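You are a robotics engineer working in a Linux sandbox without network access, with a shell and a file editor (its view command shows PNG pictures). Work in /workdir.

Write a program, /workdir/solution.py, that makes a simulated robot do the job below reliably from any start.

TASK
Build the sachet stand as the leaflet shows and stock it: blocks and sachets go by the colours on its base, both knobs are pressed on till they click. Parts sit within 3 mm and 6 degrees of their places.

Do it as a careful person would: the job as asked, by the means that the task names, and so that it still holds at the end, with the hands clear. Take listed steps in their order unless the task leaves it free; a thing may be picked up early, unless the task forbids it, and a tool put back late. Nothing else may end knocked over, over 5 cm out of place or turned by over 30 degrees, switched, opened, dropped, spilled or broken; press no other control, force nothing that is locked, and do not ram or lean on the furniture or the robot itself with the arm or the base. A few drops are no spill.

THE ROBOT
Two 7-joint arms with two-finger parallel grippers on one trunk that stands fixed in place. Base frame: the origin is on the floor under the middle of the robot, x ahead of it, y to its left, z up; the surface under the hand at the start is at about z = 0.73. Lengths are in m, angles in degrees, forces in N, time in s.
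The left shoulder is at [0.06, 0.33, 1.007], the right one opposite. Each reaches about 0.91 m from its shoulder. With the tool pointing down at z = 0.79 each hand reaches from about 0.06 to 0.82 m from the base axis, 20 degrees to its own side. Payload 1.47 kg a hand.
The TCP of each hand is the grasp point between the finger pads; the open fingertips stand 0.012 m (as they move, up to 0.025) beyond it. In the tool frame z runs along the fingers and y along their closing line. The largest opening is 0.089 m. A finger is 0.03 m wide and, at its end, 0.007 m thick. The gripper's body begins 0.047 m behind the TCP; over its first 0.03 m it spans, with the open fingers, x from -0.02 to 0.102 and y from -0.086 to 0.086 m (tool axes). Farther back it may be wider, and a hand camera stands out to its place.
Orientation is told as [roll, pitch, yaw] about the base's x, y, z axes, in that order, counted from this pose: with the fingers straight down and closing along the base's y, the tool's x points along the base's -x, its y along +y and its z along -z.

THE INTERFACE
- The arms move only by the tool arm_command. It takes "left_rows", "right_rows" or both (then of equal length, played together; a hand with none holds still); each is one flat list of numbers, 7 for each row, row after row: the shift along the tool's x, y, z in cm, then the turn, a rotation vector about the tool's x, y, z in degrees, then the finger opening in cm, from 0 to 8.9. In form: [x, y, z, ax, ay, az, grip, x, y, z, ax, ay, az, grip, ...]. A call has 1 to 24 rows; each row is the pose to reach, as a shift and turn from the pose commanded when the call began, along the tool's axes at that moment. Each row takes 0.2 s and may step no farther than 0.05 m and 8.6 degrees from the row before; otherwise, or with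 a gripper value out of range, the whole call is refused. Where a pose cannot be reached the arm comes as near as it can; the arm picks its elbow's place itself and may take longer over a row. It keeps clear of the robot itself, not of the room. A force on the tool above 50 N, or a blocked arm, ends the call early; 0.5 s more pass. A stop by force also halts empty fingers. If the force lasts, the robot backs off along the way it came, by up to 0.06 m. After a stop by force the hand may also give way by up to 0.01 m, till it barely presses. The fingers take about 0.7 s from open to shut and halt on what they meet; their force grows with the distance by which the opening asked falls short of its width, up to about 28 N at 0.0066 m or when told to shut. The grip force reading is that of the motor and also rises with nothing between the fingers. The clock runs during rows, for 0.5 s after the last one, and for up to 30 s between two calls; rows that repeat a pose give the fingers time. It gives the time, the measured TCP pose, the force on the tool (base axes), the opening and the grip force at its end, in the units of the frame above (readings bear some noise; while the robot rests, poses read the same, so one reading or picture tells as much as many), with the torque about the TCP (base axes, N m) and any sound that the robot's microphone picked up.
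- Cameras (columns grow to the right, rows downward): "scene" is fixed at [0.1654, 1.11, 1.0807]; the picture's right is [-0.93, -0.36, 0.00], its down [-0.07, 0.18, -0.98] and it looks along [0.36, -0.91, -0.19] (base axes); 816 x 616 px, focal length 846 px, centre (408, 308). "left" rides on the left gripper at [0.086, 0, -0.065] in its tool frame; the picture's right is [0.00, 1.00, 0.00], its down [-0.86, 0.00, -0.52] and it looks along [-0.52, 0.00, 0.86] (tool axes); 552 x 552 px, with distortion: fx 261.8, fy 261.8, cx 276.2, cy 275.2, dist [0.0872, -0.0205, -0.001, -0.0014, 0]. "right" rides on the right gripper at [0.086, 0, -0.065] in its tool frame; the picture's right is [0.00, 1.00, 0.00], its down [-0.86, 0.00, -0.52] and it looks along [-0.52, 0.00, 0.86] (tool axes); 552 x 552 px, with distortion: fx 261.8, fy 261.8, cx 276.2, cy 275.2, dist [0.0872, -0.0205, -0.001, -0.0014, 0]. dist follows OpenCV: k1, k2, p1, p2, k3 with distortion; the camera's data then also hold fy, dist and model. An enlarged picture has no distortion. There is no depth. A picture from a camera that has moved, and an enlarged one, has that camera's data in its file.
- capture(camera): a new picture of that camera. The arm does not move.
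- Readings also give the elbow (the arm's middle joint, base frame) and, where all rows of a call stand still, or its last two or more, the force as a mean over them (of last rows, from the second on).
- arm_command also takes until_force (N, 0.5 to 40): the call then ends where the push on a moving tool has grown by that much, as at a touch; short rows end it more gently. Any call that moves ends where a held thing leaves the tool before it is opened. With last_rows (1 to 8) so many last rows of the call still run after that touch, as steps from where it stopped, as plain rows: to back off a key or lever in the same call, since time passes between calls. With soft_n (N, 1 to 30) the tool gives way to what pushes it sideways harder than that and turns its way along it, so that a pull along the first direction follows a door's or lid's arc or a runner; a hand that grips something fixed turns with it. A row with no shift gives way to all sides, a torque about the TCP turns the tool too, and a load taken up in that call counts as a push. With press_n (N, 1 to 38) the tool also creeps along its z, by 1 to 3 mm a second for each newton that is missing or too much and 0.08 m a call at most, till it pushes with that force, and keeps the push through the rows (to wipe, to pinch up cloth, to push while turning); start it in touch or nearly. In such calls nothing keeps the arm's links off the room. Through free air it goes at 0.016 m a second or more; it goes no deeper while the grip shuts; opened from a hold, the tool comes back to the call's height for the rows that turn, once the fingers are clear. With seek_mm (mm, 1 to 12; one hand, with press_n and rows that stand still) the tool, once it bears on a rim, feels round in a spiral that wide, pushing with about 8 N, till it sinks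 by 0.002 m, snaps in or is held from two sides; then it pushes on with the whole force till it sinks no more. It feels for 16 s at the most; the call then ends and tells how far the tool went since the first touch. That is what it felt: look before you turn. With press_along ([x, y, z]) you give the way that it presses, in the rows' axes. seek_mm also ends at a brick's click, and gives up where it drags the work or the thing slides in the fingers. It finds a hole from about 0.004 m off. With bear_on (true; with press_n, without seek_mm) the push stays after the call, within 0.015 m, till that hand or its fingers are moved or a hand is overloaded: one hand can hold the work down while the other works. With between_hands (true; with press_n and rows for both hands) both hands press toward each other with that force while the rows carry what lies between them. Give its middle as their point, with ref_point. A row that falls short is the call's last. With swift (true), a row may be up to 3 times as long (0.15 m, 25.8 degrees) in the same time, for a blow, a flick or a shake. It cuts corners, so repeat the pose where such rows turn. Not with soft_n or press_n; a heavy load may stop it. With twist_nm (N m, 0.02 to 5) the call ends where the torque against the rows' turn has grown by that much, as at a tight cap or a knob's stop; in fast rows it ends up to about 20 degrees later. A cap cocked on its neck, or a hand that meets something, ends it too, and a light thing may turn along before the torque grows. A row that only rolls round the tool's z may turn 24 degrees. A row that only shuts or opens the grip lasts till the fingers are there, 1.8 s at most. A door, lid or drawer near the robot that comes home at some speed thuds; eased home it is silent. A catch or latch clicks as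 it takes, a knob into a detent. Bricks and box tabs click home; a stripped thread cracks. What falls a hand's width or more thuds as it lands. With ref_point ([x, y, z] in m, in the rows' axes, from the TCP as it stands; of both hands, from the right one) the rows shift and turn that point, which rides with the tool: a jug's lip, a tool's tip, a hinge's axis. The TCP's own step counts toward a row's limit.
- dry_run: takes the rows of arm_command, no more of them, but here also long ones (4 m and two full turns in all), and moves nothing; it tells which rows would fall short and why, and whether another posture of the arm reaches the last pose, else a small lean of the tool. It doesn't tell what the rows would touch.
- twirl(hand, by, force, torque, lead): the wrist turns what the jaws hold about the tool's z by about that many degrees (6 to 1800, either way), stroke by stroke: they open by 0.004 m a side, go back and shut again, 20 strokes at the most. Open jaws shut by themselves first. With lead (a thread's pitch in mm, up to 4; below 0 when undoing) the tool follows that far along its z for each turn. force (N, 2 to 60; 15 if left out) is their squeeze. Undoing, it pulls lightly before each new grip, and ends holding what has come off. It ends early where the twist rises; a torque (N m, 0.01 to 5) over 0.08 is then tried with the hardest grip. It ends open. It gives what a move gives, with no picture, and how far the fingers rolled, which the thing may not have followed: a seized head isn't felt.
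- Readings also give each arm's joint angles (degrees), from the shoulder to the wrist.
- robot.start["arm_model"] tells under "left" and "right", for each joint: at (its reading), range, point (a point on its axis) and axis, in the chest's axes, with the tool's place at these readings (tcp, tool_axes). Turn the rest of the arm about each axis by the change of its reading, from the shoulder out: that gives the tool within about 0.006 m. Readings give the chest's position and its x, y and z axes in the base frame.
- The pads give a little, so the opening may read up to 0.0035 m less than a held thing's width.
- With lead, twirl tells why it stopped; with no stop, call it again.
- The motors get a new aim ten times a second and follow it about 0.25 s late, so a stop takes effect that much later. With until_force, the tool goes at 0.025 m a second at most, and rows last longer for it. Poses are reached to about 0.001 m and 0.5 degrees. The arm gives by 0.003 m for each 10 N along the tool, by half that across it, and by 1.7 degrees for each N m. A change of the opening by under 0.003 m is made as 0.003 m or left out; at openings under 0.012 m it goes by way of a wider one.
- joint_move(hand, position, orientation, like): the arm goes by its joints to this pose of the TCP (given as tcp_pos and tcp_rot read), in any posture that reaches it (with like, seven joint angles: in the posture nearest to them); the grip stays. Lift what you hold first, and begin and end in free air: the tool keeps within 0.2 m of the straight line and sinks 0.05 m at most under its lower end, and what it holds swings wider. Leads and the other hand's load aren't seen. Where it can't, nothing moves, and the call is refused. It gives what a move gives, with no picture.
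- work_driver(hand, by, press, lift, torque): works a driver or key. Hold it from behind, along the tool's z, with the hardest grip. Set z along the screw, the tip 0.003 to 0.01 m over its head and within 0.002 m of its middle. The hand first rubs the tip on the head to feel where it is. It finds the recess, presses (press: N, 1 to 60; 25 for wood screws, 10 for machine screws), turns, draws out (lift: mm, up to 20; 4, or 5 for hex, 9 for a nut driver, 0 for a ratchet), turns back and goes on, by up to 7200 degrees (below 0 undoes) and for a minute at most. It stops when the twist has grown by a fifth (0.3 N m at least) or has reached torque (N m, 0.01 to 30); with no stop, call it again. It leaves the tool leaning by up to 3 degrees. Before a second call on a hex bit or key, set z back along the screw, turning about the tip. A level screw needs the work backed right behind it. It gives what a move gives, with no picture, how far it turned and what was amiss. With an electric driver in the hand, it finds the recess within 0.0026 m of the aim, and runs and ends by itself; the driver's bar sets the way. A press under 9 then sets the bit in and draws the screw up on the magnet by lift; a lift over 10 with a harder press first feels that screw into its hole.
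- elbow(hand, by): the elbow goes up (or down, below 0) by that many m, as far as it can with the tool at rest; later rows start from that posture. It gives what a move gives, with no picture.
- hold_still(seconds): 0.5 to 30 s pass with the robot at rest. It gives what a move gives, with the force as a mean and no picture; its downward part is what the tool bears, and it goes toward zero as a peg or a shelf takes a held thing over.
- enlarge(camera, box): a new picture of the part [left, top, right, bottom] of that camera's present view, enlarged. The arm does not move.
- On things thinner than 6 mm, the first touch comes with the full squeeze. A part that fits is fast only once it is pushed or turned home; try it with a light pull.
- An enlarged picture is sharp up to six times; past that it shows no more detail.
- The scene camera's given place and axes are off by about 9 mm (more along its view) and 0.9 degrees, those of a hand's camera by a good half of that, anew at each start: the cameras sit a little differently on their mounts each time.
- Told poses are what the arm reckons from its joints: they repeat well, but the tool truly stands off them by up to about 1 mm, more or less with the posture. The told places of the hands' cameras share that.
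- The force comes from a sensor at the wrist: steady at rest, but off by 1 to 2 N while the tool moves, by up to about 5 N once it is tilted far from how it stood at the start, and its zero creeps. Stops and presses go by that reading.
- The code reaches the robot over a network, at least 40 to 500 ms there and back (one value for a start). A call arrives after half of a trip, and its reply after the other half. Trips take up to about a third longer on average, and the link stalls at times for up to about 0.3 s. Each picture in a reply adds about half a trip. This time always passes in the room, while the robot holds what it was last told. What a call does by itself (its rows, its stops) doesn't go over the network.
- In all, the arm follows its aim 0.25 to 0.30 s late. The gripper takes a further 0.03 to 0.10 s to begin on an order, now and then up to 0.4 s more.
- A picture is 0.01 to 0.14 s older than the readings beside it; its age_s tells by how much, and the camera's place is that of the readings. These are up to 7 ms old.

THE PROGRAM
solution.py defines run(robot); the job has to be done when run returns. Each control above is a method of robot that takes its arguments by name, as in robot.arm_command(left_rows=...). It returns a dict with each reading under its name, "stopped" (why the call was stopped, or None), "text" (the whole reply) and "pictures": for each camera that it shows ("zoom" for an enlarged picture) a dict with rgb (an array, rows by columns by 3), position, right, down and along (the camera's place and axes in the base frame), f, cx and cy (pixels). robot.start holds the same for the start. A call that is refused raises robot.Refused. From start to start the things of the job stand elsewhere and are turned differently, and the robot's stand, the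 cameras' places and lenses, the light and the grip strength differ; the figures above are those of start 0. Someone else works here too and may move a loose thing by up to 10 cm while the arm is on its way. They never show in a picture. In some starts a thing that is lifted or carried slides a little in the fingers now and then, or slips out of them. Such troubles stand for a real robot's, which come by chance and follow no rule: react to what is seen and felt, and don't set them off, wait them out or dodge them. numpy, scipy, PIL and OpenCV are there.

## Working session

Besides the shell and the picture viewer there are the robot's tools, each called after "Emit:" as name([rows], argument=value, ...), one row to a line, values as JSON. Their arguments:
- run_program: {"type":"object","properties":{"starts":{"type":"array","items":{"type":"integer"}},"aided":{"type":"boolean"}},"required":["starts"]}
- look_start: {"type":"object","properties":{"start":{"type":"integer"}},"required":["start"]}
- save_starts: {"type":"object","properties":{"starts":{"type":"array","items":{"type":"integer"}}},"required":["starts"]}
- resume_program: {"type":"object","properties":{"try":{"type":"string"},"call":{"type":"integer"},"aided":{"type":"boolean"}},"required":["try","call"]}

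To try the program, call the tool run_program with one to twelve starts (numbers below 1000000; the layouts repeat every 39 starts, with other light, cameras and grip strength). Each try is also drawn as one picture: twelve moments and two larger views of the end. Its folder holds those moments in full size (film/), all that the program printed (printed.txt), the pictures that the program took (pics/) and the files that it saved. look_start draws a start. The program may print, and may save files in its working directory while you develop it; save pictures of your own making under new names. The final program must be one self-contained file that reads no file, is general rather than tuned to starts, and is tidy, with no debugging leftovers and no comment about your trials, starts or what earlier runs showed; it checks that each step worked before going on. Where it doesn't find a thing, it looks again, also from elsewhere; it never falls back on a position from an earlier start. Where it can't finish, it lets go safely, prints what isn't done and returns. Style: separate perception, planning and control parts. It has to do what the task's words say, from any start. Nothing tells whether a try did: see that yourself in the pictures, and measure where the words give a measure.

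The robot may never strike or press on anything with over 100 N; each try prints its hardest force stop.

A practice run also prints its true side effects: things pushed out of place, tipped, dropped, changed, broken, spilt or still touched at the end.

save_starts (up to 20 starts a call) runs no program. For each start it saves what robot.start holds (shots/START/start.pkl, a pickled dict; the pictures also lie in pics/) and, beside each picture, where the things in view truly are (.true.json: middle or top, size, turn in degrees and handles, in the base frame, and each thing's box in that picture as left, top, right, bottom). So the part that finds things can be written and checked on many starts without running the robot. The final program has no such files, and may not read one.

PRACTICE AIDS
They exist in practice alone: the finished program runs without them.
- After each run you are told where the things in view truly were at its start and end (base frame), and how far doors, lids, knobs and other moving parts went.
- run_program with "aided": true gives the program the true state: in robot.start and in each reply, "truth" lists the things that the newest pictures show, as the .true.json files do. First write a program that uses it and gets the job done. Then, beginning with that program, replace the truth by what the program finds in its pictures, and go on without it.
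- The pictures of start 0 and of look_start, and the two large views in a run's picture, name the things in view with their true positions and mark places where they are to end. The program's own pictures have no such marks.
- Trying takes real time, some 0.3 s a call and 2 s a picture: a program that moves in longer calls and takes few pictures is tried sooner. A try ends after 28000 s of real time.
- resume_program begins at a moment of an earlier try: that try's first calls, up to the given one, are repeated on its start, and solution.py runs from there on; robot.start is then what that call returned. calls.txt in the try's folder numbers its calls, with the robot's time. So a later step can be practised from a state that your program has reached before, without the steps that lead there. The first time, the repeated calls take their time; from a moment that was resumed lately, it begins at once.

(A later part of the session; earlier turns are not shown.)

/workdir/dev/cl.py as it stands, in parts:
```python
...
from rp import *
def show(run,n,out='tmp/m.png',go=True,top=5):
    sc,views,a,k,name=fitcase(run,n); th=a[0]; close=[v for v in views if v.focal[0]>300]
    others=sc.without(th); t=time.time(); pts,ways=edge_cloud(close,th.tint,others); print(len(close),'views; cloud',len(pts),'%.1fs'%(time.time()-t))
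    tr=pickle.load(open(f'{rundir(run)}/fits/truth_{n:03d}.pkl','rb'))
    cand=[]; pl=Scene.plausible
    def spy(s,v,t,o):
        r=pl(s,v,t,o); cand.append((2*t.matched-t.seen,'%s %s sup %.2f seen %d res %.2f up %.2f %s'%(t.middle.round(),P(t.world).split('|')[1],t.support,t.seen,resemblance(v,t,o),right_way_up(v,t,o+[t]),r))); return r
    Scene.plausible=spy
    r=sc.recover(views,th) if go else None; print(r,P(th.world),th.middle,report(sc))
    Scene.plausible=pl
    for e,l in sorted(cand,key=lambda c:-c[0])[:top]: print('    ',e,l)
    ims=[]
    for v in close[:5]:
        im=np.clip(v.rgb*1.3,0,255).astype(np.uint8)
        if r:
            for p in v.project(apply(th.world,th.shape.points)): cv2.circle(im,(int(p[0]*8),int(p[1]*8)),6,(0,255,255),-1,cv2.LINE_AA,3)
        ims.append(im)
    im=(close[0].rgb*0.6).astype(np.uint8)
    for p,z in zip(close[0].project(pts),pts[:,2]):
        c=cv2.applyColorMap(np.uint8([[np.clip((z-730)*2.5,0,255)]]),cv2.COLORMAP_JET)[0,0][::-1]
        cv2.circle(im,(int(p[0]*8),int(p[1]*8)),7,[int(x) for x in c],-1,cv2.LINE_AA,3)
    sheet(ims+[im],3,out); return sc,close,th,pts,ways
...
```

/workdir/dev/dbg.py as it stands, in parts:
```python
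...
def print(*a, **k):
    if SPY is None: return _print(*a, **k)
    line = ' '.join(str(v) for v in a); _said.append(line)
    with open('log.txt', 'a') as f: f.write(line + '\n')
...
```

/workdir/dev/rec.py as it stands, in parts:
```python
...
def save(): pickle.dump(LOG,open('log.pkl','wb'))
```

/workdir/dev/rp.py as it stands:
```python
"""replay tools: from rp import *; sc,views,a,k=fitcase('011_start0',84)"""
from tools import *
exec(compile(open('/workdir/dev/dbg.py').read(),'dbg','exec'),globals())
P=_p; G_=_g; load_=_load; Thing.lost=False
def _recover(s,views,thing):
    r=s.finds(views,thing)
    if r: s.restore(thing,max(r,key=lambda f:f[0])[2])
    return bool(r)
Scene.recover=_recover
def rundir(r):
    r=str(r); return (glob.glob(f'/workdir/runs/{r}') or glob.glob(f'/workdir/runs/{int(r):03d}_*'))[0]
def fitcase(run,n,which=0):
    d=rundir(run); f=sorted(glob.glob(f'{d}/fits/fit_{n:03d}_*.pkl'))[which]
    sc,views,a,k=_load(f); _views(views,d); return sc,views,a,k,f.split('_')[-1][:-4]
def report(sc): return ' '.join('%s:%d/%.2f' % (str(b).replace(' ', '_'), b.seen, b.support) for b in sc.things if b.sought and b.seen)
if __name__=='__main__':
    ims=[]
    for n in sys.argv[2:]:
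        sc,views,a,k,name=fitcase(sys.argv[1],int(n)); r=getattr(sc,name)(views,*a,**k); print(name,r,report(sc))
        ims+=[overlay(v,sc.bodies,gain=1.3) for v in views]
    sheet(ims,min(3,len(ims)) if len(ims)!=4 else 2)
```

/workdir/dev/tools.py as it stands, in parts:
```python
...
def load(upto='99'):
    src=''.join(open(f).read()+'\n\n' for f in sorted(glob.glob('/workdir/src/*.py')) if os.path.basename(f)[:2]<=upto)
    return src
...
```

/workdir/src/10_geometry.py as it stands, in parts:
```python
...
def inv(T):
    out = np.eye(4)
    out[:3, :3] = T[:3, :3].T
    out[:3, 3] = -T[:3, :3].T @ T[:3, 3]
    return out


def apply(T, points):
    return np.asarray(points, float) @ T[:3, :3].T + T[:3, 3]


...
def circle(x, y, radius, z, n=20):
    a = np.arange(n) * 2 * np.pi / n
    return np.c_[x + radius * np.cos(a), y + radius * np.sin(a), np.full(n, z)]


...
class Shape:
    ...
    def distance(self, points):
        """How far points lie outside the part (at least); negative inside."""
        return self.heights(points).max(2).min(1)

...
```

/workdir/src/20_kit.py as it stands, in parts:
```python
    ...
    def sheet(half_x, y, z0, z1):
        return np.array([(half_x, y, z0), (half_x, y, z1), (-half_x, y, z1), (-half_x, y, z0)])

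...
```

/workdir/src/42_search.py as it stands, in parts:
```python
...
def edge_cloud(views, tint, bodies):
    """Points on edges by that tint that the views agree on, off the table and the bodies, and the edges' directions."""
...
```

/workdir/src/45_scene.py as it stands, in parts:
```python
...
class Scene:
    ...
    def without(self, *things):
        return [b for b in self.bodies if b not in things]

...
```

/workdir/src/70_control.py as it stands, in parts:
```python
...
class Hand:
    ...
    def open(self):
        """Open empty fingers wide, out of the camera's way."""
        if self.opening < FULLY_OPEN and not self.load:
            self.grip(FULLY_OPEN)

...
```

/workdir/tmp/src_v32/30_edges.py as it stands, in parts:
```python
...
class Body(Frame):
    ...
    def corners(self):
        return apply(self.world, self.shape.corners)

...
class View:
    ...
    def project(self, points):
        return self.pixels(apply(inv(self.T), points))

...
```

```bash
cd /workdir; ls runs | tail -8; ls runs/036_start50 runs/036_start50/film; cat src/50_kinematics.py src/58_leaflet.py
```

```text
032_start46
032_start49
032_start50
032_start52
033_start50
034_start41
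035_start50
036_start50
runs/036_start50:
calls.txt
film
film.png
fits
log.txt
pics
printed.txt
solution.py
state_456.pkl
state_597.pkl
state_602.pkl
state_730.pkl
state_735.pkl
state_866.pkl
state_873.pkl
state_999.pkl

runs/036_start50/film:
00_829s.png
01_875s.png
02_970s.png
03_1021s.png
04_1085s.png
05_1148s.png
06_1274s.png
07_1341s.png
08_1412s.png
09_1486s.png
10_1655s.png
11_1729s.png
# ----------------------------------------------------------------------------
# Planning, part 1: what an arm can reach.
# ----------------------------------------------------------------------------

TOOL_DOWN = np.diag([-1.0, 1.0, -1.0, 1.0])
STRAIGHT_ELBOW = 22.0


def tool_pose(xyz, yaw=0.0, pitch=0.0, roll=0.0):
    return pose(xyz, yaw, pitch, roll) @ TOOL_DOWN


class Arm:
    """The kinematic model of one arm."""

    def __init__(self, model, chest):
        self.zero = np.array(model["at"], float)
        self.low, self.high = np.array(model["range"], float).T
        self.points = apply(chest, 1000 * np.array(model["point"]))
        self.axes = unit(np.array(model["axis"]) @ chest[:3, :3].T)
        self.tool = shift(*apply(chest, 1000 * np.array(model["tcp"])))
        self.tool[:3, :3] = Rotation.from_matrix(chest[:3, :3] @ np.array(model["tool_axes"]).T).as_matrix()
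        self.shoulder, self.wrist = self.points[0], apply(inv(self.tool), self.points[5])
        self.length = np.linalg.norm(np.diff(self.points[[0, 3, 5]], axis=0), axis=1).sum()

    def forward(self, joints):
        """The tool's pose and its Jacobian (mm and degrees for each degree)."""
        turns = Rotation.from_rotvec(self.axes * (joints - self.zero)[:, None], degrees=True).as_matrix()
        R, t = np.eye(3), np.zeros(3)
        points, axes = np.zeros((7, 3)), np.zeros((7, 3))
        for k, (turn, point, axis) in enumerate(zip(turns, self.points, self.axes)):
            points[k], axes[k] = R @ point + t, R @ axis
            R = R @ turn
            t = points[k] - R @ point
        T = shift(*(R @ self.tool[:3, 3] + t))
        T[:3, :3] = R @ self.tool[:3, :3]
        return T, np.vstack([np.radians(np.cross(axes, T[:3, 3] - points)).T, axes.T])

    def step_to(self, joints, goal, rounds=12):
        """The joints for goal that lie nearest to the given ones, or None."""
        joints = np.array(joints, float)
        for _ in range(rounds):
            T, J = self.forward(joints)
            turn = np.degrees(cv2.Rodrigues(goal[:3, :3] @ T[:3, :3].T)[0].ravel())
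            miss = np.r_[goal[:3, 3] - T[:3, 3], turn]
            if np.abs(miss).max() < 0.2:
                return joints
            step = J.T @ np.linalg.solve(J @ J.T + 1e-3 * np.eye(6), miss)
            joints += step * min(1.0, 25 / np.abs(step).max())
        return None

    def slack(self, joints):
        """Degrees left to the nearest end of a joint; a straight elbow counts as one."""
        return min((joints - self.low).min(), (self.high - joints).min(), joints[3] - STRAIGHT_ELBOW)

    def spare_reach(self, goals):
        """Millimetres by which the wrist could go farther from the shoulder, for one tool pose or many."""
        shoulder = np.einsum("...ji,...j->...i", goals[..., :3, :3], self.shoulder - goals[..., :3, 3])
        aside = np.hypot(shoulder[..., 0], shoulder[..., 1]) - np.hypot(*self.wrist[:2])
        return self.length - np.hypot(aside, shoulder[..., 2] - self.wrist[2])

    def forearm(self, goal):
        """Points along the wrist and the forearm with the tool at goal."""
        shoulder = apply(inv(goal), self.shoulder)
        wrist = apply(goal, np.r_[np.hypot(*self.wrist[:2]) * unit(shoulder[:2]), self.wrist[2]])
        return wrist + np.arange(0, 200, 40)[:, None] * unit(self.shoulder - wrist)

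    def pulled_in(self, goal, spare):
        """The goal, moved level toward the shoulder until the arm has that much reach to spare."""
        inward = unit((self.shoulder - goal[:3, 3]) * [1, 1, 0])
        for _ in range(4):
            goal = shift(*(inward * max(0.0, spare - self.spare_reach(goal)))) @ goal
        return goal

    def posture(self, goal, swing=0.0):
        """Joints for goal with the elbow up, or swung aside by about that angle; None if out of reach."""
        if self.spare_reach(goal) < 3:
            return None
        way = goal[:3, 3] - 200 * goal[:3, 2] - self.shoulder
        azimuth = np.degrees(np.arctan2(way[1], way[0])) * self.axes[0, 2]
        joints = np.array([azimuth - swing, 15.0, 1.3 * swing, 95.0, 0.0, 75.0, 0.0])
        T, J = self.forward(joints)
        joints[6] = np.sign(J[3:, 6] @ T[:3, 2]) * untwist(inv(T) @ goal)[5]
        T = self.forward(joints)[0]
        for s in (0.34, 0.67, 1.0):
            joints = self.step_to(joints, blend(T, goal, s))
            if joints is None:
                return None
        joints[6] = wrap(joints[6])
        return joints

    def easy_posture(self, goal, slack=10.0):
        """Joints for goal that keep at least that far from their ends, or None."""
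        for swing in (0, -25, 25, -50, 50):
            joints = self.posture(goal, swing)
            if joints is not None and self.slack(joints) >= slack:
                return joints
        return None

    def follow(self, joints, path):
        """The joints at the end of a path of poses and the least slack on the way."""
        T, least = self.forward(joints)[0], self.slack(joints)
        for goal in path:
            length, angle = gap(T, goal)
            count = int(max(length / 60, angle / 25)) + 1
            for k in range(count):
                joints = self.step_to(joints, blend(T, goal, (k + 1) / count))
                if joints is None:
                    return None, -np.inf
                least = min(least, self.slack(joints))
                if least < 0:
                    return None, least
            T = goal
        return joints, least
# ----------------------------------------------------------------------------
# Planning, part 4: the leaflet's steps, and where to look from.
# ----------------------------------------------------------------------------

class Step:
    """One part to be fitted: its place on the base, and the earlier steps whose parts receive it."""

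    def __init__(self, kind, T, colour=None, rests_on=(), span=30.0):
        self.kind, self.T, self.colour, self.rests_on, self.span = kind, T, colour, list(rests_on), span
        self.thing, self.done = None, False
        self.releases = self.presses = self.dead_ends = 0

    def __str__(self):
        return f"{self.colour} {self.kind.name}" if self.colour else self.kind.name

    @property
    def contacts(self):
        """The two points, in the seat's frame, where the part's foot first meets the stand."""
        return np.array([(-self.span, 0, self.kind.entry), (self.span, 0, self.kind.entry)], float)

    def seat(self, base):
        """Where the part has to go, given how the parts that receive it stand."""
        if not self.rests_on:
            return base.world @ self.T
        ends = (self.rests_on[0].thing, self.rests_on[-1].thing)
        a, b = (apply(inv(self.T) @ end.T @ inv(end.home) @ self.T, point) for end, point in zip(ends, self.contacts))
        yaw = np.degrees(np.arctan2(b[1] - a[1], b[0] - a[0]))
        return base.world @ self.T @ pose((*(a + b)[:2] / 2, 0), yaw)

    def nearest_turn(self, seat, T):
        """The turn about its upright axis that takes the part at T nearest to the seat's heading."""
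        yaw = heading(inv(seat) @ T)
        return pose(yaw=yaw if self.kind is KNOB else 180 * round(yaw / 180))

    def takes(self, thing):
        return thing.kind is self.kind and thing.colour == self.colour

    def seated(self, base, thing):
        """Whether the thing sits in this step's place; a knob may still wait for its press, a sachet lean in its slot."""
        seat = self.seat(base)
        miss = untwist(inv(seat @ self.nearest_turn(seat, thing.world)) @ thing.world)
        tilt = {SACHET: 9, KNOB: 9, SIGN: min(1.5 + self.releases, 5.5)}.get(self.kind, 4)
        return (np.linalg.norm(miss[:2]) < (4.5 if self.kind is SACHET else 2.8)
                and abs(miss[2]) < (7 if self.kind is KNOB else 2) and np.linalg.norm(miss[3:]) < tilt)

    def accept(self, base, thing):
        """Make the thing a part of the stand."""
        thing.attach(base)
        thing.home = self.T @ self.nearest_turn(self.T, thing.T)
        self.thing, self.done = thing, self.kind is not KNOB

    def trials(self):
        """For each fresh look, the offsets at which to feel for the opening; a sachet turns in the fingers if it is rubbed."""
        if self.kind is SACHET:
            return [[(x, 0)] for x in (0, 0, 1.3, -1.3, 2.2, -2.2)]
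        spiral = [(0.6 + 0.14 * k) * np.array([np.cos(2.4 * k + 0.9), np.sin(2.4 * k + 0.9)]) for k in range(9)]
        return [[(0, 0)] + [way * self.kind.feel * aside for aside in spiral] for way in (1, -1, 1.4)]


def leaflet_steps(dots):
    blocks = [Step(BLOCK, pose((x, 0, POCKET_FLOOR), 90), colour) for x, colour in zip(POCKETS, dots)]
    sachets = [Step(SACHET, block.T @ shift(0, y, 4), block.colour, [block]) for block in blocks for y in (13.5, -13.5)]
    boards = [Step(BOARD, pose((x, 0, 6), 90)) for x in (-105, 105)]
    rails = [Step(RAIL, shift(0, y, 16), None, boards, 105) for y in (42, -42)]
    bar = Step(BAR, shift(0, 0, 141), None, boards, 105)
    knobs = [Step(KNOB, board.T @ shift(z=147), None, [board], 7) for board in boards]
    return [*blocks, *sachets, *boards, *rails, bar, *knobs, Step(SIGN, shift(0, 0, 145), None, [bar], 45)]


def aimed(target, distance, yaw, pitch):
    """The tool pose of that yaw and pitch whose camera looks at the target from that far."""
    T = tool_pose((0, 0, 0), yaw, pitch)
    return shift(*(np.asarray(target) - apply(T @ CAMERA, distance * UP))) @ T


def outward(arm):
    return np.sign(arm.shoulder[1])


def overhead(arm, x, y):
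    """A pose for looking straight down on that place of the table."""
    bearing = np.degrees(np.arctan2(y - arm.shoulder[1], x - arm.shoulder[0]))
    return arm.pulled_in(aimed((x, y, TABLE), 440, 180 + bearing / 2, 25), 30)


def ring_poses(arm, x, y):
    """For each of five sides, the poses from which to look down on that place, the best first."""
    target = shift(x, y, TABLE + 20)
    bearing = np.degrees(np.arctan2(y - arm.shoulder[1], x - arm.shoulder[0]))
    above = aimed((0, 0, 0), 370, 180 + bearing / 2, 31)
    for side in bearing + np.arange(36, 360, 72):
        options = (arm.pulled_in(target @ pose(yaw=side, pitch=tilt) @ pose(yaw=spin - side) @ raised(above, higher), 25)
                   for tilt, higher in ((24, 0), (14, 50)) for spin in (0, -60, 60))
        yield [T for T in options if arm.easy_posture(T) is not None]


def calibration_poses(arm, base):
    target = base.middle
    bearing = np.degrees(np.arctan2(*(target - arm.shoulder)[1::-1]))
    return [arm.pulled_in(aimed(target, 390, bearing + outward(arm) * turn, pitch), 30)
            for turn, pitch in ((95, 8), (180, 25), (265, 8))]


def watch_pose(arm, base):
    """Where the idle hand waits: beside the stand, out of the way, with its camera on it."""
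    for azimuth in range(50, 95, 5):
        T = aimed(base.middle + 145 * UP, 445, -outward(arm) * azimuth, -37)
        if (T @ CAMERA)[0, 3] > 300:
            break
    return arm.pulled_in(T, 30)
```

```bash
cd /workdir; cat src/20_kit.py
```

```text
# ----------------------------------------------------------------------------
# The kit and the gripper.  Each part's frame lies in the middle of its foot, x along it, z up.
# ----------------------------------------------------------------------------

TABLE = 730.0
FULLY_OPEN = 88.8
BEVEL = 0.13
CAMERA = pose((86, 0, -65), yaw=90, roll=-31.13)

# Logarithms of red and of blue against green, and of the brightness against the table's.
TINTS = {"red": (0.95, -0.03, -0.5), "green": (-0.62, -0.57, -0.3), "blue": (-0.35, 0.53, -0.4),
         "walnut": (0.22, -0.18, -0.75), "oak": (0.13, -0.28, -0.1), "grey": (-0.04, 0.05, -0.7),
         "black": (-0.02, 0.04, -1.2), "paper": (-0.02, 0.0, 0.0)}
COLOURS = ("red", "green", "blue")


def slab(half_x, half_y, height, openings=(), step=3.0):
    """A cuboid with rectangular openings (x, y, half_x, half_y) in its top."""
    x, y = half_x - BEVEL, half_y - BEVEL
    edges = frustum_edges(rectangle(0, 0, x, y, height), rectangle(0, 0, x, y, 3 * BEVEL))
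    edges += [edge for opening in openings for edge in loop(rectangle(*opening, height))]
    return Shape([box(-half_x, half_x, -half_y, half_y, 0, height)], edges, step)


def plate(thickness, half_outline, pieces, step=2.5, strokes=()):
    """A symmetric upright plate, from the right half of its outline and convex pieces that fill it."""
    def face(corners, side):
        return np.array([(x, side * thickness / 2, z) for x, z in corners], float)

    outline = mirrored(half_outline)
    return Shape([np.vstack([face(p, 1), face(p, -1)]) for p in pieces],
                 frustum_edges(face(outline, 1), face(outline, -1)), step, strokes)


def mirrored(half):
    return [*half, *((-x, z) for x, z in half[::-1])]


def both_sides(piece):
    return [piece, [(-x, z) for x, z in piece]]


def sachet_shape():
    def sheet(half_x, y, z0, z1):
        return np.array([(half_x, y, z0), (half_x, y, z1), (-half_x, y, z1), (-half_x, y, z0)])

    def label(side):
        border = [(x, 44.8) for x in range(-21, 22, 6)], [(x, 58.3) for x in range(-21, 22, 6)]
        lines = [*border, *([(x, 47), (x, 56)] for x in (-23.6, 23.6))]
        bent = [[np.array((x, side * (3.0 - (x / 20.7) ** 2), z)) for x, z in line] for line in lines]
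        return [edge for line in bent for edge in zip(line, line[1:])]

    def ring(side):
        return [edge for r in (7.5, 8.55) for edge in loop(circle(0, 32.7, r, side * 3.5, 24)[:, [0, 2, 1]])]

    rim = sheet(32.5, 0, 0, 82)
    seals = [edge for y in (-0.6, 0.6) for edge in loop(sheet(29.7, y, 3.7, 77.1))]
    pouch = np.vstack([rim, box(-16, 16, -3.2, 3.2, 20, 58), box(-5, 5, -4.4, 4.4, 35, 45)])
    return Printed([pouch], loop(rim) + seals, 2.0, label(1) + label(-1) + ring(1) + ring(-1))


def board_shape():
    half = [(28.4, 0), (30, 2.5), (30, 10), (55, 10), (55, 58.5), (53.5, 60), (47, 60), (45.5, 57),
            (45.5, 30), (38.5, 30), (38.5, 57), (18, 135), (7, 135), (7, 159.5), (5.3, 162)]
    return plate(6, half, [mirrored([*half[:2], (30, 20)]), mirrored([(55, 10), (55, 30)]),
                           mirrored([(38.5, 10), *half[10:12]]), mirrored([(7, 100), *half[13:]]),
                           *both_sides([*half[3:8], (45.5, 10)])])


def rail_shape():
    half = [(99.8, 0), (101.5, 2.5), (101.5, 20), (108.5, 20), (108.5, 2.5), (110.2, 0), (125, 0), (125, 36), (121, 40)]
    return plate(6, half, [mirrored([*half[:2], (101.5, 40)]), mirrored([(125, 20), *half[7:]]),
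                           *both_sides([*half[4:8], (108.5, 36)])])


def sign_shape():
    half = [(43.5, 0), (45, 3), (45, 43), (41, 47)]
    lettering = [np.array([(x, y, foot), (x, y, head)]) for reach, foot, head in ((24, 24.6, 40.8), (30, 15.6, 21.2))
                 for x in range(-reach, reach + 1, 3) for y in (-2, 2)]
    return plate(4, half, [mirrored(half)], 2.0, lettering)


class Kind:
    """A sort of part.

    grips:  for each line that the fingers may close along: its direction, the part's width on it,
            how far aside and how deep they may bite, and where it is centred if not in the part's middle
    entry:  how far above its seat the part first meets the stand
    feel:   how widely to feel for the opening there, along and across, if the part bears on the rim
    slack:  how far it can shift and turn once it is seated
    marks:  points of its surface that are lighter than their images in the part turned upside down
    """

    def __init__(self, name, shape, tint=None, grips=(), entry=0.0, feel=(1, 1), turns=(0, 180),
                 slack=(0.5, 0.5, 0.1, 0.1, 0.1, 0.6), marks=()):
        self.name, self.shape, self.tint, self.grips = name, shape, tint, grips
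        self.entry, self.feel, self.turns, self.slack = entry, np.array(feel), turns, slack
        self.marks, self.stands = np.array(marks, float).reshape(-1, 3), shape.high[1] > 10


POCKETS = (-66, 0, 66)
POCKET_FLOOR = 11.0
ALONG, ACROSS = (1.0, 0.0, 0.0), (0.0, 1.0, 0.0)

BASE = Kind("base", slab(125, 56, 16, [(x, 0, 26.75, 37.75) for x in POCKETS]
                         + [(x, 0, 3.4, 30.4) for x in (-105, 105)]), "walnut")
PLATE_RACK = Kind("rack of boards", slab(132.3, 72, 15, [(0, 57, 126.3, 3.6), (0, 19, 126.3, 3.6), (-68.2, -19, 31, 3.6),
                                                          (68.2, -19, 31, 3.6), (0, -57, 46.1, 2.6)], 4), "grey")
SACHET_RACK = Kind("rack of sachets", slab(102.2, 37, 30, [(34 * (k - 2.5), 0, 7.4, 34) for k in range(6)]), "grey")
BLOCK = Kind("block", slab(37, 26, 36, [(0, y, 34, 7.4) for y in (-13.5, 13.5)], 2.0), None,
             [(ACROSS, 52, (0, 10, 20, 34), (14, 20, 26)), (ALONG, 74, (0, 10, 22), (14, 20, 26)),
              (UP, 36, (0, 20, 34), (14, 26))], 5)
SACHET = Kind("sachet", sachet_shape(), None,
              [(ACROSS, 6.4, (0, 12, 24), (23, 28)), (ALONG, 65, (0, 12, 24), (3.5, 7, 12)),
               (UP, 82, (0, 16), (3.5, 7, 12))], 32, (1.5, 0),
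              marks=list(itertools.product((-21, -18, 18, 21), (-4.5, 4.5), (47, 50, 53))))
BOARD = Kind("end board", board_shape(), "oak",
             [(ACROSS, 6, (0, 12, 24, 36), (30, 40, 52)), (ALONG, 14, (0, 5, 10), (3.5, 5, 9, 14)),
              (UP, 50, (51, 58), (3.5, 5, 9), 35)], 10, (0.3, 1),
             slack=(0.3, 0.3, 0.1, 0.6, 0.1, 0.4))
RAIL = Kind("side rail", rail_shape(), "oak",
            [(ACROSS, 6, (0, 33), (9, 14)), (ACROSS, 6, range(72, 128, 4), (16, 24, 32)),
             (UP, 40, (0, 25, 50, 80), (3.5, 5, 9, 14))], 50)
BAR = Kind("top bar", slab(125, 15, 12, [(0, 0, 45.5, 2.45), (-105, 0, 3.55, 7.7), (105, 0, 3.55, 7.7)], 2.0), "oak",
           [(ACROSS, 30, (0, 16, 32, 64), (10.5, 8.5)), (UP, 12, (0, 32, 64), (14, 22))], 27, (1, 0.5),
           slack=(0.7, 0.6, 0.3, 0.5, 0.1, 0.3))
KNOB = Kind("knob", Turned(13, 17, 11, 21), "walnut",
            [((np.cos(a), np.sin(a), 0.0), 26, (0, 4, 8, 11, 16), (8, 11, 14, 17)) for a in np.radians(range(0, 180, 30))],
            15, (1.5, 1.5), range(0, 360, 30))
SIGN = Kind("sign", sign_shape(), "black",
            [(ACROSS, 4, (0, 12, 24, 36), (18, 26)), (UP, 47, (0, 14, 28), (3, 7, 12))], 8, (0.3, 1),
            marks=list(itertools.product(range(-22, 23, 2), (-2.5, 2.5), (35, 38))))

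PLATE_SLOTS = [(SIGN, shift(0, -57, 5)), (BOARD, shift(-68, -19, 5)), (BOARD, shift(68, -19, 5)),
               (RAIL, shift(0, 19, 5)), (RAIL, shift(0, 57, 5))]
SACHET_SLOTS = [pose((34 * (k - 2.5), 0, 4), 90) for k in range(6)]


def fingertip(opening):
    """How far the fingertips stand beyond the TCP."""
    return np.sqrt(55 ** 2 - (opening / 2 - 8) ** 2) - 30


@functools.lru_cache(maxsize=None)
def gripper_shape(opening, pads=True, camera=True):
    h, t = opening / 2, fingertip(opening)
    elbow_y, elbow_z = np.interp(opening, (0, 50, 89), (53, 72, 86)), np.interp(opening, (0, 50, 89), (-42, -54, -70))
    link = [(h + 3, t - 46), (h + 14, t - 37), (h + 18, t - 43), (elbow_y, elbow_z + 4), (50, -85), (30, -50)]
    solids = [box(-32, 32, -52, 52, -130, -44), box(-48, 48, -50, 50, -290, -130), box(-62, -30, -20, 20, -122, -78)]
    for side in (1, -1):
        solids.append(np.array([(x, side * y, z) for y, z in link for x in (-13, 13)]))
        solids.append(box(-8.5, 8.5, side * (h + 7), side * (h + 13), t - 40, t - 10))
        if pads:
            solids.append(box(-15.3, 15.3, side * h, side * (h + 7), t - 45, t))
    if camera:
        solids.append(np.vstack([box(68, 106, -17, 17, -92, -47), box(30, 35, -8, 8, -130, -115)]))
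    return Shape(solids)
```

```bash
cd /workdir; ls runs/036_start50/fits; cat > dev/t32.py <<'E'
from rp import *
run=sys.argv[1]; pt=np.array(eval(sys.argv[2]),float)
ims=[]
for n in sys.argv[3:]:
    sc,views,a,k,name=fitcase(run,int(n)); close=[v for v in views if v.focal[0]>300]
    for v in close:
        im=np.clip(v.rgb*1.2,0,255).astype(np.uint8)
        p=v.project(pt[None])[0]; cv2.circle(im,(int(p[0]),int(p[1])),12,(255,0,255),2)
        cv2.putText(im,n,(10,40),0,1.2,(255,0,0),2)
        ims.append(im)
    print(n,len(close))
sheet(ims,5,'tmp/m.png')
E
./py dev/t32.py 036_start50 "(710,119,733)" 555 577; python3 -c "
from PIL import Image; im=Image.open('/workdir/tmp/m.png'); print(im.size); im.thumbnail((1900,1900)); im.save('/workdir/tmp/m.png')"
```

```text
fit_475_finds.pkl
fit_497_finds.pkl
fit_517_finds.pkl
fit_537_finds.pkl
fit_555_finds.pkl
fit_577_finds.pkl
fit_597_finds.pkl
fit_602_locate.pkl
fit_622_finds.pkl
fit_639_finds.pkl
fit_658_finds.pkl
fit_675_finds.pkl
fit_694_finds.pkl
fit_711_finds.pkl
fit_730_finds.pkl
fit_735_locate.pkl
fit_756_finds.pkl
fit_775_finds.pkl
fit_792_finds.pkl
fit_811_finds.pkl
fit_830_finds.pkl
fit_849_finds.pkl
fit_866_finds.pkl
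fit_871_locate.pkl
fit_873_locate.pkl
fit_891_finds.pkl
fit_908_finds.pkl
fit_927_finds.pkl
fit_944_finds.pkl
fit_963_finds.pkl
fit_980_finds.pkl
fit_999_finds.pkl
truth_475.pkl
truth_497.pkl
truth_517.pkl
truth_537.pkl
truth_555.pkl
truth_577.pkl
truth_597.pkl
truth_622.pkl
truth_639.pkl
truth_658.pkl
truth_675.pkl
truth_694.pkl
truth_711.pkl
truth_730.pkl
truth_756.pkl
truth_775.pkl
truth_792.pkl
truth_811.pkl
truth_830.pkl
truth_849.pkl
truth_866.pkl
truth_891.pkl
truth_908.pkl
truth_927.pkl
truth_944.pkl
truth_963.pkl
truth_980.pkl
truth_999.pkl
555 5
577 5
(2760, 1104)
```

View /workdir/tmp/m.png

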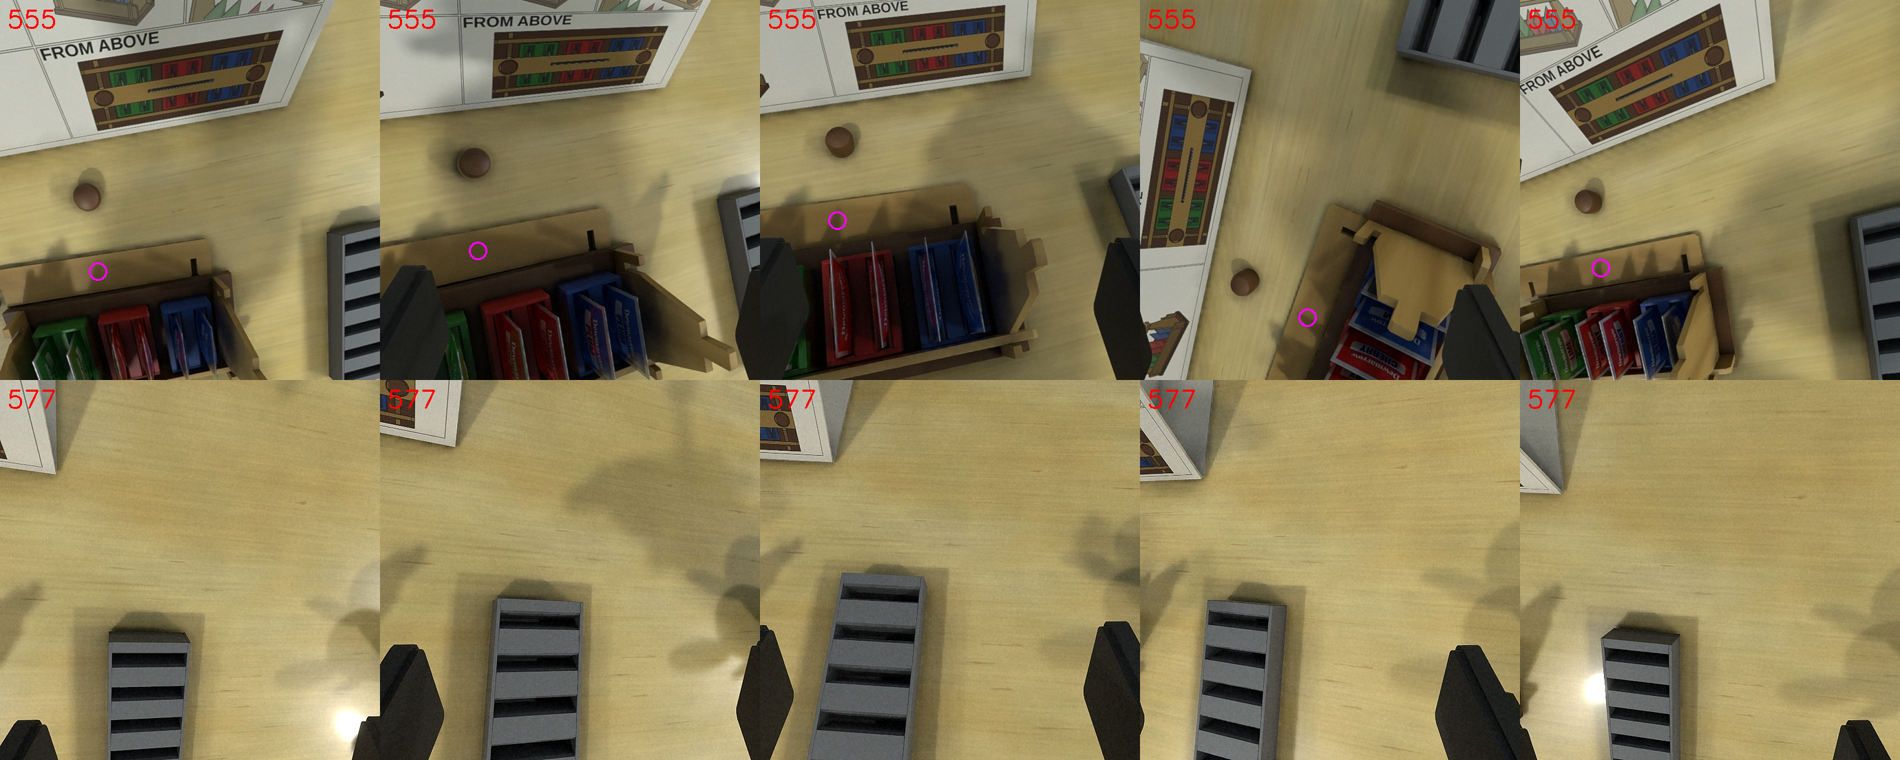

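```bash
cd /workdir; ./py dev/cl.py 036_start50 555 597 2>&1 | cut -c1-200; ./py dev/cl.py 036_start50 555 >/dev/null
```

```text
5 views; cloud 3956 2.9s
False (462.5 -15.8 1123.8 | -14.2 130.1 55.8) [ 472.28   -1.73 1113.48] side_rail:1113/0.41
     0 [ 472.   -2. 1113.]  -14.2 130.1 55.8) sup 0.00 seen 0 res 0.00 up 0.00 False
     -188 [861.  53. 779.]  108.3 -109.7 -31.9) sup 0.42 seen 1108 res 0.77 up 0.00 False
     -205 [861.  53. 779.]  -25.1 25.4 -88.2) sup 0.41 seen 1113 res 0.78 up 0.00 False
     -339 [860.  29. 780.]  -24.8 25.9 -87.8) sup 0.37 seen 1277 res 0.76 up 0.00 False
     -344 [860.  29. 780.]  108.9 -109.7 -32.2) sup 0.36 seen 1274 res 0.80 up 0.00 False
5 views; cloud 3625 2.6s
False (462.5 -15.8 1123.8 | -14.2 130.1 55.8) [ 472.28   -1.73 1113.48] side_rail:1632/0.35
     15 [847. 180. 751.]  108.9 -110.7 -30.6) sup 0.51 seen 1271 res 0.95 up 0.00 False
     0 [ 472.   -2. 1113.]  -14.2 130.1 55.8) sup 0.00 seen 0 res 0.00 up 0.00 False
     -22 [847. 180. 751.]  -24.2 24.4 -88.5) sup 0.49 seen 1256 res 0.90 up 0.00 False
     -321 [845. 182. 753.]  112.4 -114.9 -24.1) sup 0.41 seen 1725 res 0.95 up 0.00 False
     -344 [845. 180. 753.]  -19.4 18.5 -89.9) sup 0.40 seen 1694 res 0.92 up 0.00 False
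```

View /workdir/tmp/m.png

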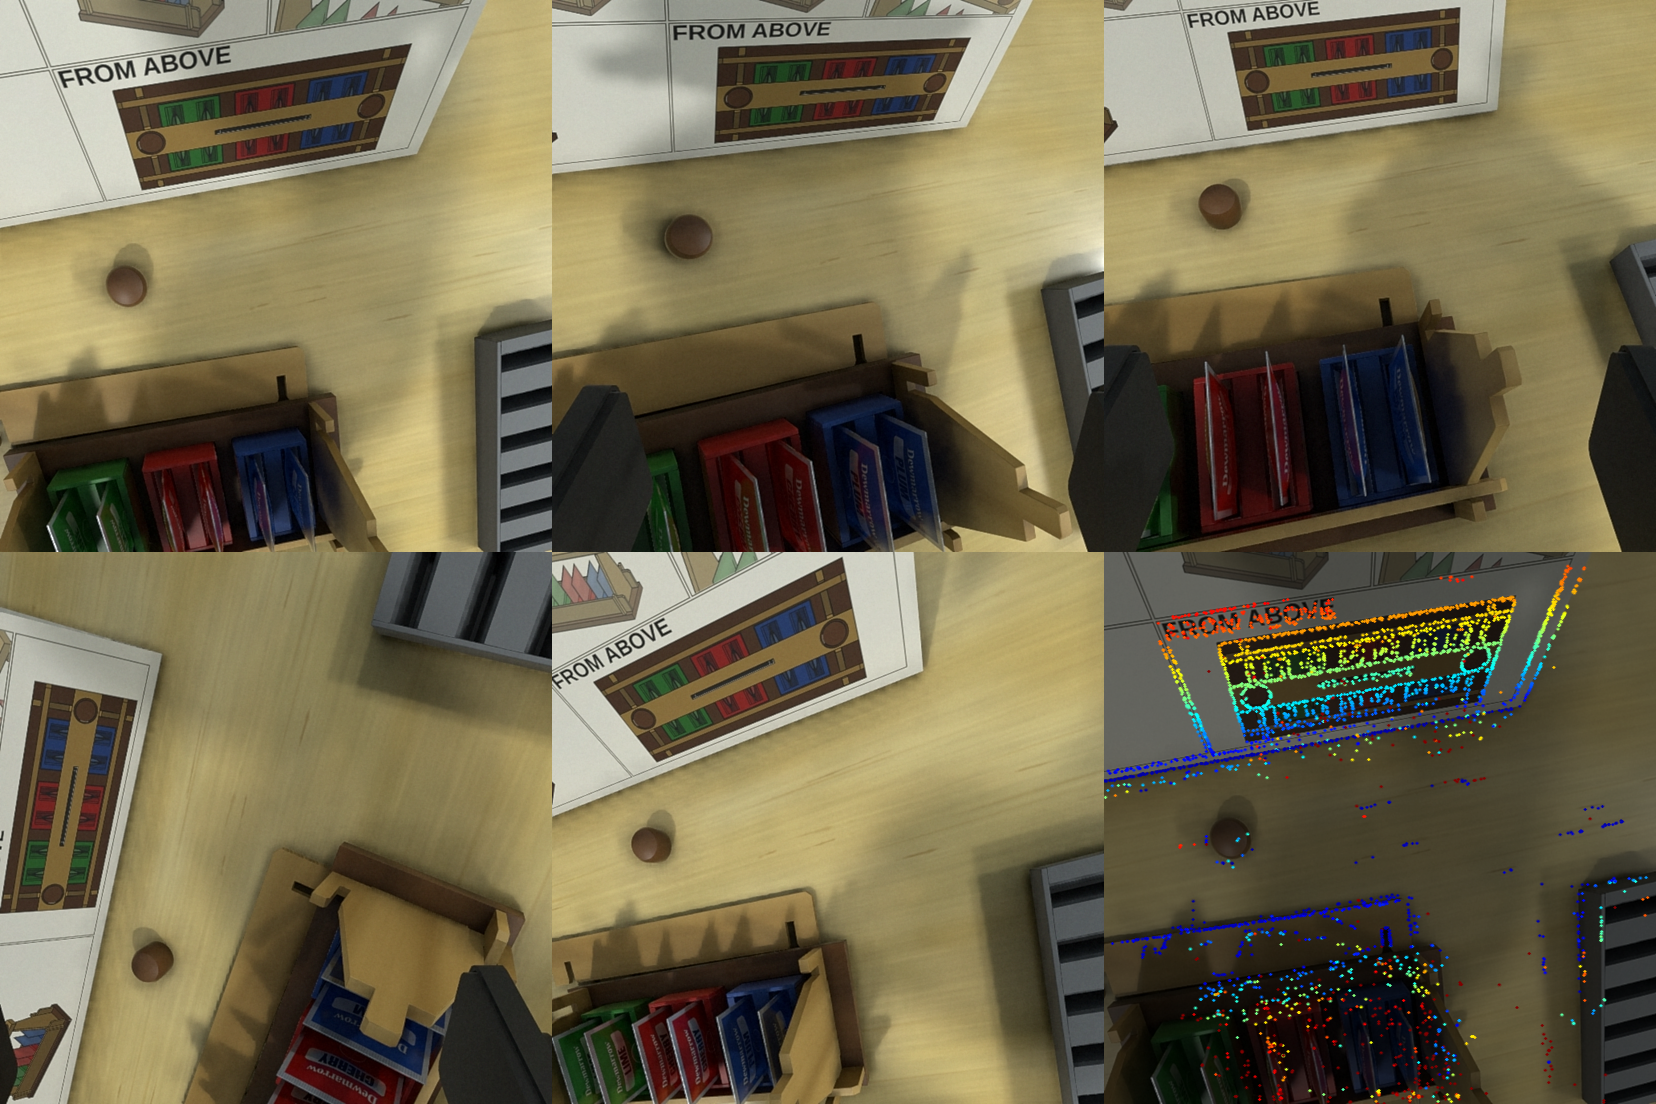

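```bash
cd /workdir; cat src/40_finding.py; cat > dev/t33.py <<'E'
from rp import *
sc,views,a,k,name=fitcase('036_start50',555)
for b in sc.scenery: print(P(b.world), b.shape.low,b.shape.high, b.corners.round())
close=[v for v in views if v.focal[0]>300]
pts,ways=edge_cloud(close,'oak',sc.without(a[0]))
b=sc.scenery[0]
m=pts[:,0]>800
loc=apply(inv(b.world),pts[m]); print(np.percentile(loc,[2,10,50,90,98],axis=0)); print(np.percentile(b.shape.distance(loc),[2,10,50,90,98]))
E
./py dev/t33.py; ls shots | head -50 | tr '\n' ' '; python3 -c "
import json,glob
for s in (0,11,1,2,5):
    f=glob.glob(f'/workdir/shots/{s}/**/*.true.json',recursive=True)
    for g in f[:1]:
        d=json.load(open(g)); d=d if isinstance(d,list) else d.get('things',d)
        print([t for t in d if 'leaf' in t['name']])
"
```

```text
# ----------------------------------------------------------------------------
# Perception, part 2: finding parts on the table, and telling their colours.
# ----------------------------------------------------------------------------

CELL = 2.0
GRID = np.stack(np.meshgrid(np.arange(260, 1020, CELL), np.arange(-560, 560, CELL), indexing="ij"), axis=-1)


class Thing(Body):
    """A part of the kit, where it is believed to be."""

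    def __init__(self, kind, T, parent=None, colour=None):
        super().__init__(kind.shape, T, parent)
        self.kind, self.colour, self.home, self.lost, self.missed_at = kind, colour, None, False, ()

    def __str__(self):
        return f"{self.colour} {self.kind.name}" if self.colour else self.kind.name

    @property
    def tint(self):
        return self.colour or self.kind.tint


def tint_of(tone, table=0.0):
    return np.stack([tone[..., 0] - tone[..., 1], tone[..., 2] - tone[..., 1], tone[..., 1] - table], axis=-1)


def likeness(tint, name):
    """How much the tints look like the named one, from 0 to 1."""
    leeway = (0.35, 0.3, 1.5) if name in COLOURS else (0.14, 0.14, 0.5)
    return np.exp(-0.5 * (((tint - TINTS[name]) / leeway) ** 2).sum(-1))


def colour_at(views, points, bodies):
    """The kit colour that most of the visible points show, or None."""
    votes = np.zeros(len(COLOURS))
    for view in views:
        shown = points[view.shows(points, bodies)]
        if len(shown):
            tint = tint_of(lookup(view.tone, view.project(shown)[None])[0])[:, :2]
            keys = np.array([TINTS[c][:2] for c in COLOURS])
            votes += ((unit(tint) @ unit(keys).T > 0.9) & (tint @ unit(keys).T > 0.35)).sum(0)
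    return COLOURS[votes.argmax()] if votes.max() >= 5 and votes.max() > 0.7 * votes.sum() else None


def level(height):
    return np.dstack([GRID, np.full(GRID.shape[:2], TABLE + height)])


def cells_shown(view, height, bodies=()):
    coarse = level(height)[::4, ::4]
    shown = view.shows(coarse.reshape(-1, 3), bodies).reshape(coarse.shape[:2])
    return ndimage.binary_erosion(shown).repeat(4, 0).repeat(4, 1)


class Layer:
    """A picture laid flat on one level above the table, with the directions of its edges."""

    def __init__(self, view, height):
        self.shown = cells_shown(view, height)
        tone = lookup(view.tone, view.project(level(height)))
        wood = self.shown & (tone[..., 1] - tone[..., 2] > 0.15) & (tone[..., 0] > tone[..., 1] - 0.05)
        self.tint = tint_of(tone, np.median(tone[wood, 1]) if wood.any() else 4.7)
        on_table = ndimage.uniform_filter(wood.astype(float), 90) > 0.15 * ndimage.uniform_filter(self.shown * 1.0, 90)
        self.wood = wood
        self.shown &= on_table | (height == 0)
        slope = np.gradient(tone, axis=0) + 1j * np.gradient(tone, axis=1)
        doubled = (slope ** 2).mean(2)
        size = np.abs(doubled) + 1e-9
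        self.edges = (doubled / size * np.sqrt(size) / (np.sqrt(size) + 0.04) * self.shown).astype(np.complex64)

    def fit(self, points, tangents, yaws):
        """For each cell, how well the edges fit there at the best of the yaws, and that yaw."""
        size = [fft.next_fast_len(n + 70) for n in self.edges.shape]
        spectrum = fft.fft2(ndimage.gaussian_filter(self.edges, 0.7), size)
        lengthwise = np.abs(tangents[:, 0]) > np.abs(tangents[:, 1])
        weights = 1 / np.sqrt(np.where(lengthwise, lengthwise.sum(), (~lengthwise).sum()))
        weights /= weights.sum()
        best, which = np.full(self.edges.shape, -1.0), np.zeros(self.edges.shape)
        for yaw in yaws:
            turn = np.exp(1j * np.radians(yaw))
            at, way = (points @ [1, 1j, 0]) * turn / CELL, (tangents @ [1, 1j, 0]) * turn
            template = np.zeros(size, np.complex64)
            np.add.at(template, (np.rint(at.real).astype(int), np.rint(at.imag).astype(int)), -weights * way ** 2)
            score = fft.ifft2(spectrum * fft.fft2(template).conj()).real[:best.shape[0], :best.shape[1]]
            which[score > best] = yaw
            best = np.maximum(best, score)
        return best, which


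def sightings(view, kind, tint, count):
    """The likeliest poses of a part of that tint that stands on the table, as (score, pose)."""
    top = kind.shape.high[2]
    points, tangents = kind.shape.outline(1e4 * UP)
    uppermost = (np.abs(tangents[:, 2]) < 0.2) & (points[:, 2] > top - 1)
    points, tangents = points[uppermost], tangents[uppermost]
    reach = np.linalg.norm(points[:, :2], axis=1).max()
    layer = Layer(view, top)
    fit, yaw = layer.fit(points, tangents, [0] if kind is KNOB else np.arange(0, 180, np.degrees(5 / reach)))
    paint = ndimage.gaussian_filter(likeness(layer.tint, tint), np.ptp(points[:, :2], axis=0).min() / CELL / 4)
    score, found = fit * (0.15 + paint), []
    for _ in range(count):
        cell = np.unravel_index(score.argmax(), score.shape)
        found.append((score[cell], pose((*GRID[cell], TABLE), yaw[cell])))
        score[np.linalg.norm(GRID - GRID[cell], axis=-1) < 15] = 0
    return found


def bare_table(views, things):
    """The cells of the table on which nothing stands but the known things."""
    shown = strange = 0
    for view in views:
        layer = Layer(view, 0)
        behind = ndimage.binary_dilation(layer.shown & ~cells_shown(view, 0, things), iterations=4)
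        shown = shown + layer.shown
        strange = strange + (layer.shown & ~behind & ~(layer.wood & (likeness(layer.tint, "oak") > 0.2)))
    bare = ndimage.median_filter(strange < 0.4 * shown, 3)
    bare[:int(np.median(bare.argmax(0)[np.abs(GRID[0, :, 1]) < 300]))] = False
    return bare


def find_leaflet(views, base):
    """The room that the leaning leaflet behind the base takes up, or None if it does not show."""
    paper = np.zeros(GRID.shape[:2], bool)
    for view in views:
        layer = Layer(view, 0)
        paper |= layer.shown & (likeness(layer.tint, "paper") > 0.45) & (layer.tint[..., 2] > -0.12 - layer.tint[..., 1])
    paper &= GRID[..., 0] > base.T[0, 3] + 60
    labels, count = ndimage.label(ndimage.binary_opening(paper, np.ones((3, 3))))
    sizes = ndimage.sum(paper, labels, range(1, count + 1))
    patch = np.isin(labels, 1 + np.flatnonzero(sizes > 600)) & (np.abs(GRID[..., 1] - base.T[1, 3]) < 380)
    columns = np.flatnonzero(patch.any(0))
    if len(columns) < 30:
        return None
    x, y = GRID[patch.argmax(0)[columns], columns].T
    slopes = np.radians(np.arange(-25, 25.1, 1))
    ahead = x * np.cos(slopes)[:, None] + y * np.sin(slopes)[:, None]
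    foot = np.percentile(ahead, 8, axis=1)
    best = (np.abs(ahead - foot[:, None]) < 4).sum(1).argmax()
    T = pose((0, 0, TABLE), np.degrees(slopes[best])) @ shift(foot[best])
    side = apply(inv(T), np.c_[x, y, x])[:, 1]
    wedge = [(a, b, z) for a, z in ((0, 0), (0, 6), (165, 260), (260, 260), (260, 0)) for b in (side.min() - 15, side.max() + 15)]
    return Body(Shape([wedge]), T)
(833.4 -14.5 730.0 | 0.0 0.0 -1.0) [   0.   -198.18    0.  ] [260.   405.38 260.  ] [[ 830. -213.  730.]
 [ 840.  391.  730.]
 [ 830. -213.  736.]
 [ 840.  391.  736.]
 [ 995. -216.  990.]
 [1005.  388.  990.]
 [1090. -217.  990.]
 [1100.  386.  990.]
 [1090. -217.  730.]
 [1100.  386.  730.]]
[[-13.51 -89.84   4.4 ]
 [ -2.8  -57.41  13.2 ]
 [ 23.6   39.72  52.4 ]
 [ 38.46 117.81  79.6 ]
 [ 43.83 166.34 101.2 ]]
[ 2.11  2.76  4.67  8.11 54.24]
0 1 10 11 12 13 14 15 16 17 18 19 2 20 21 22 23 24 25 26 27 28 29 3 30 31 32 33 34 35 36 37 38 4 5 6 7 8 9 []
[]
[]
[]
[]
```

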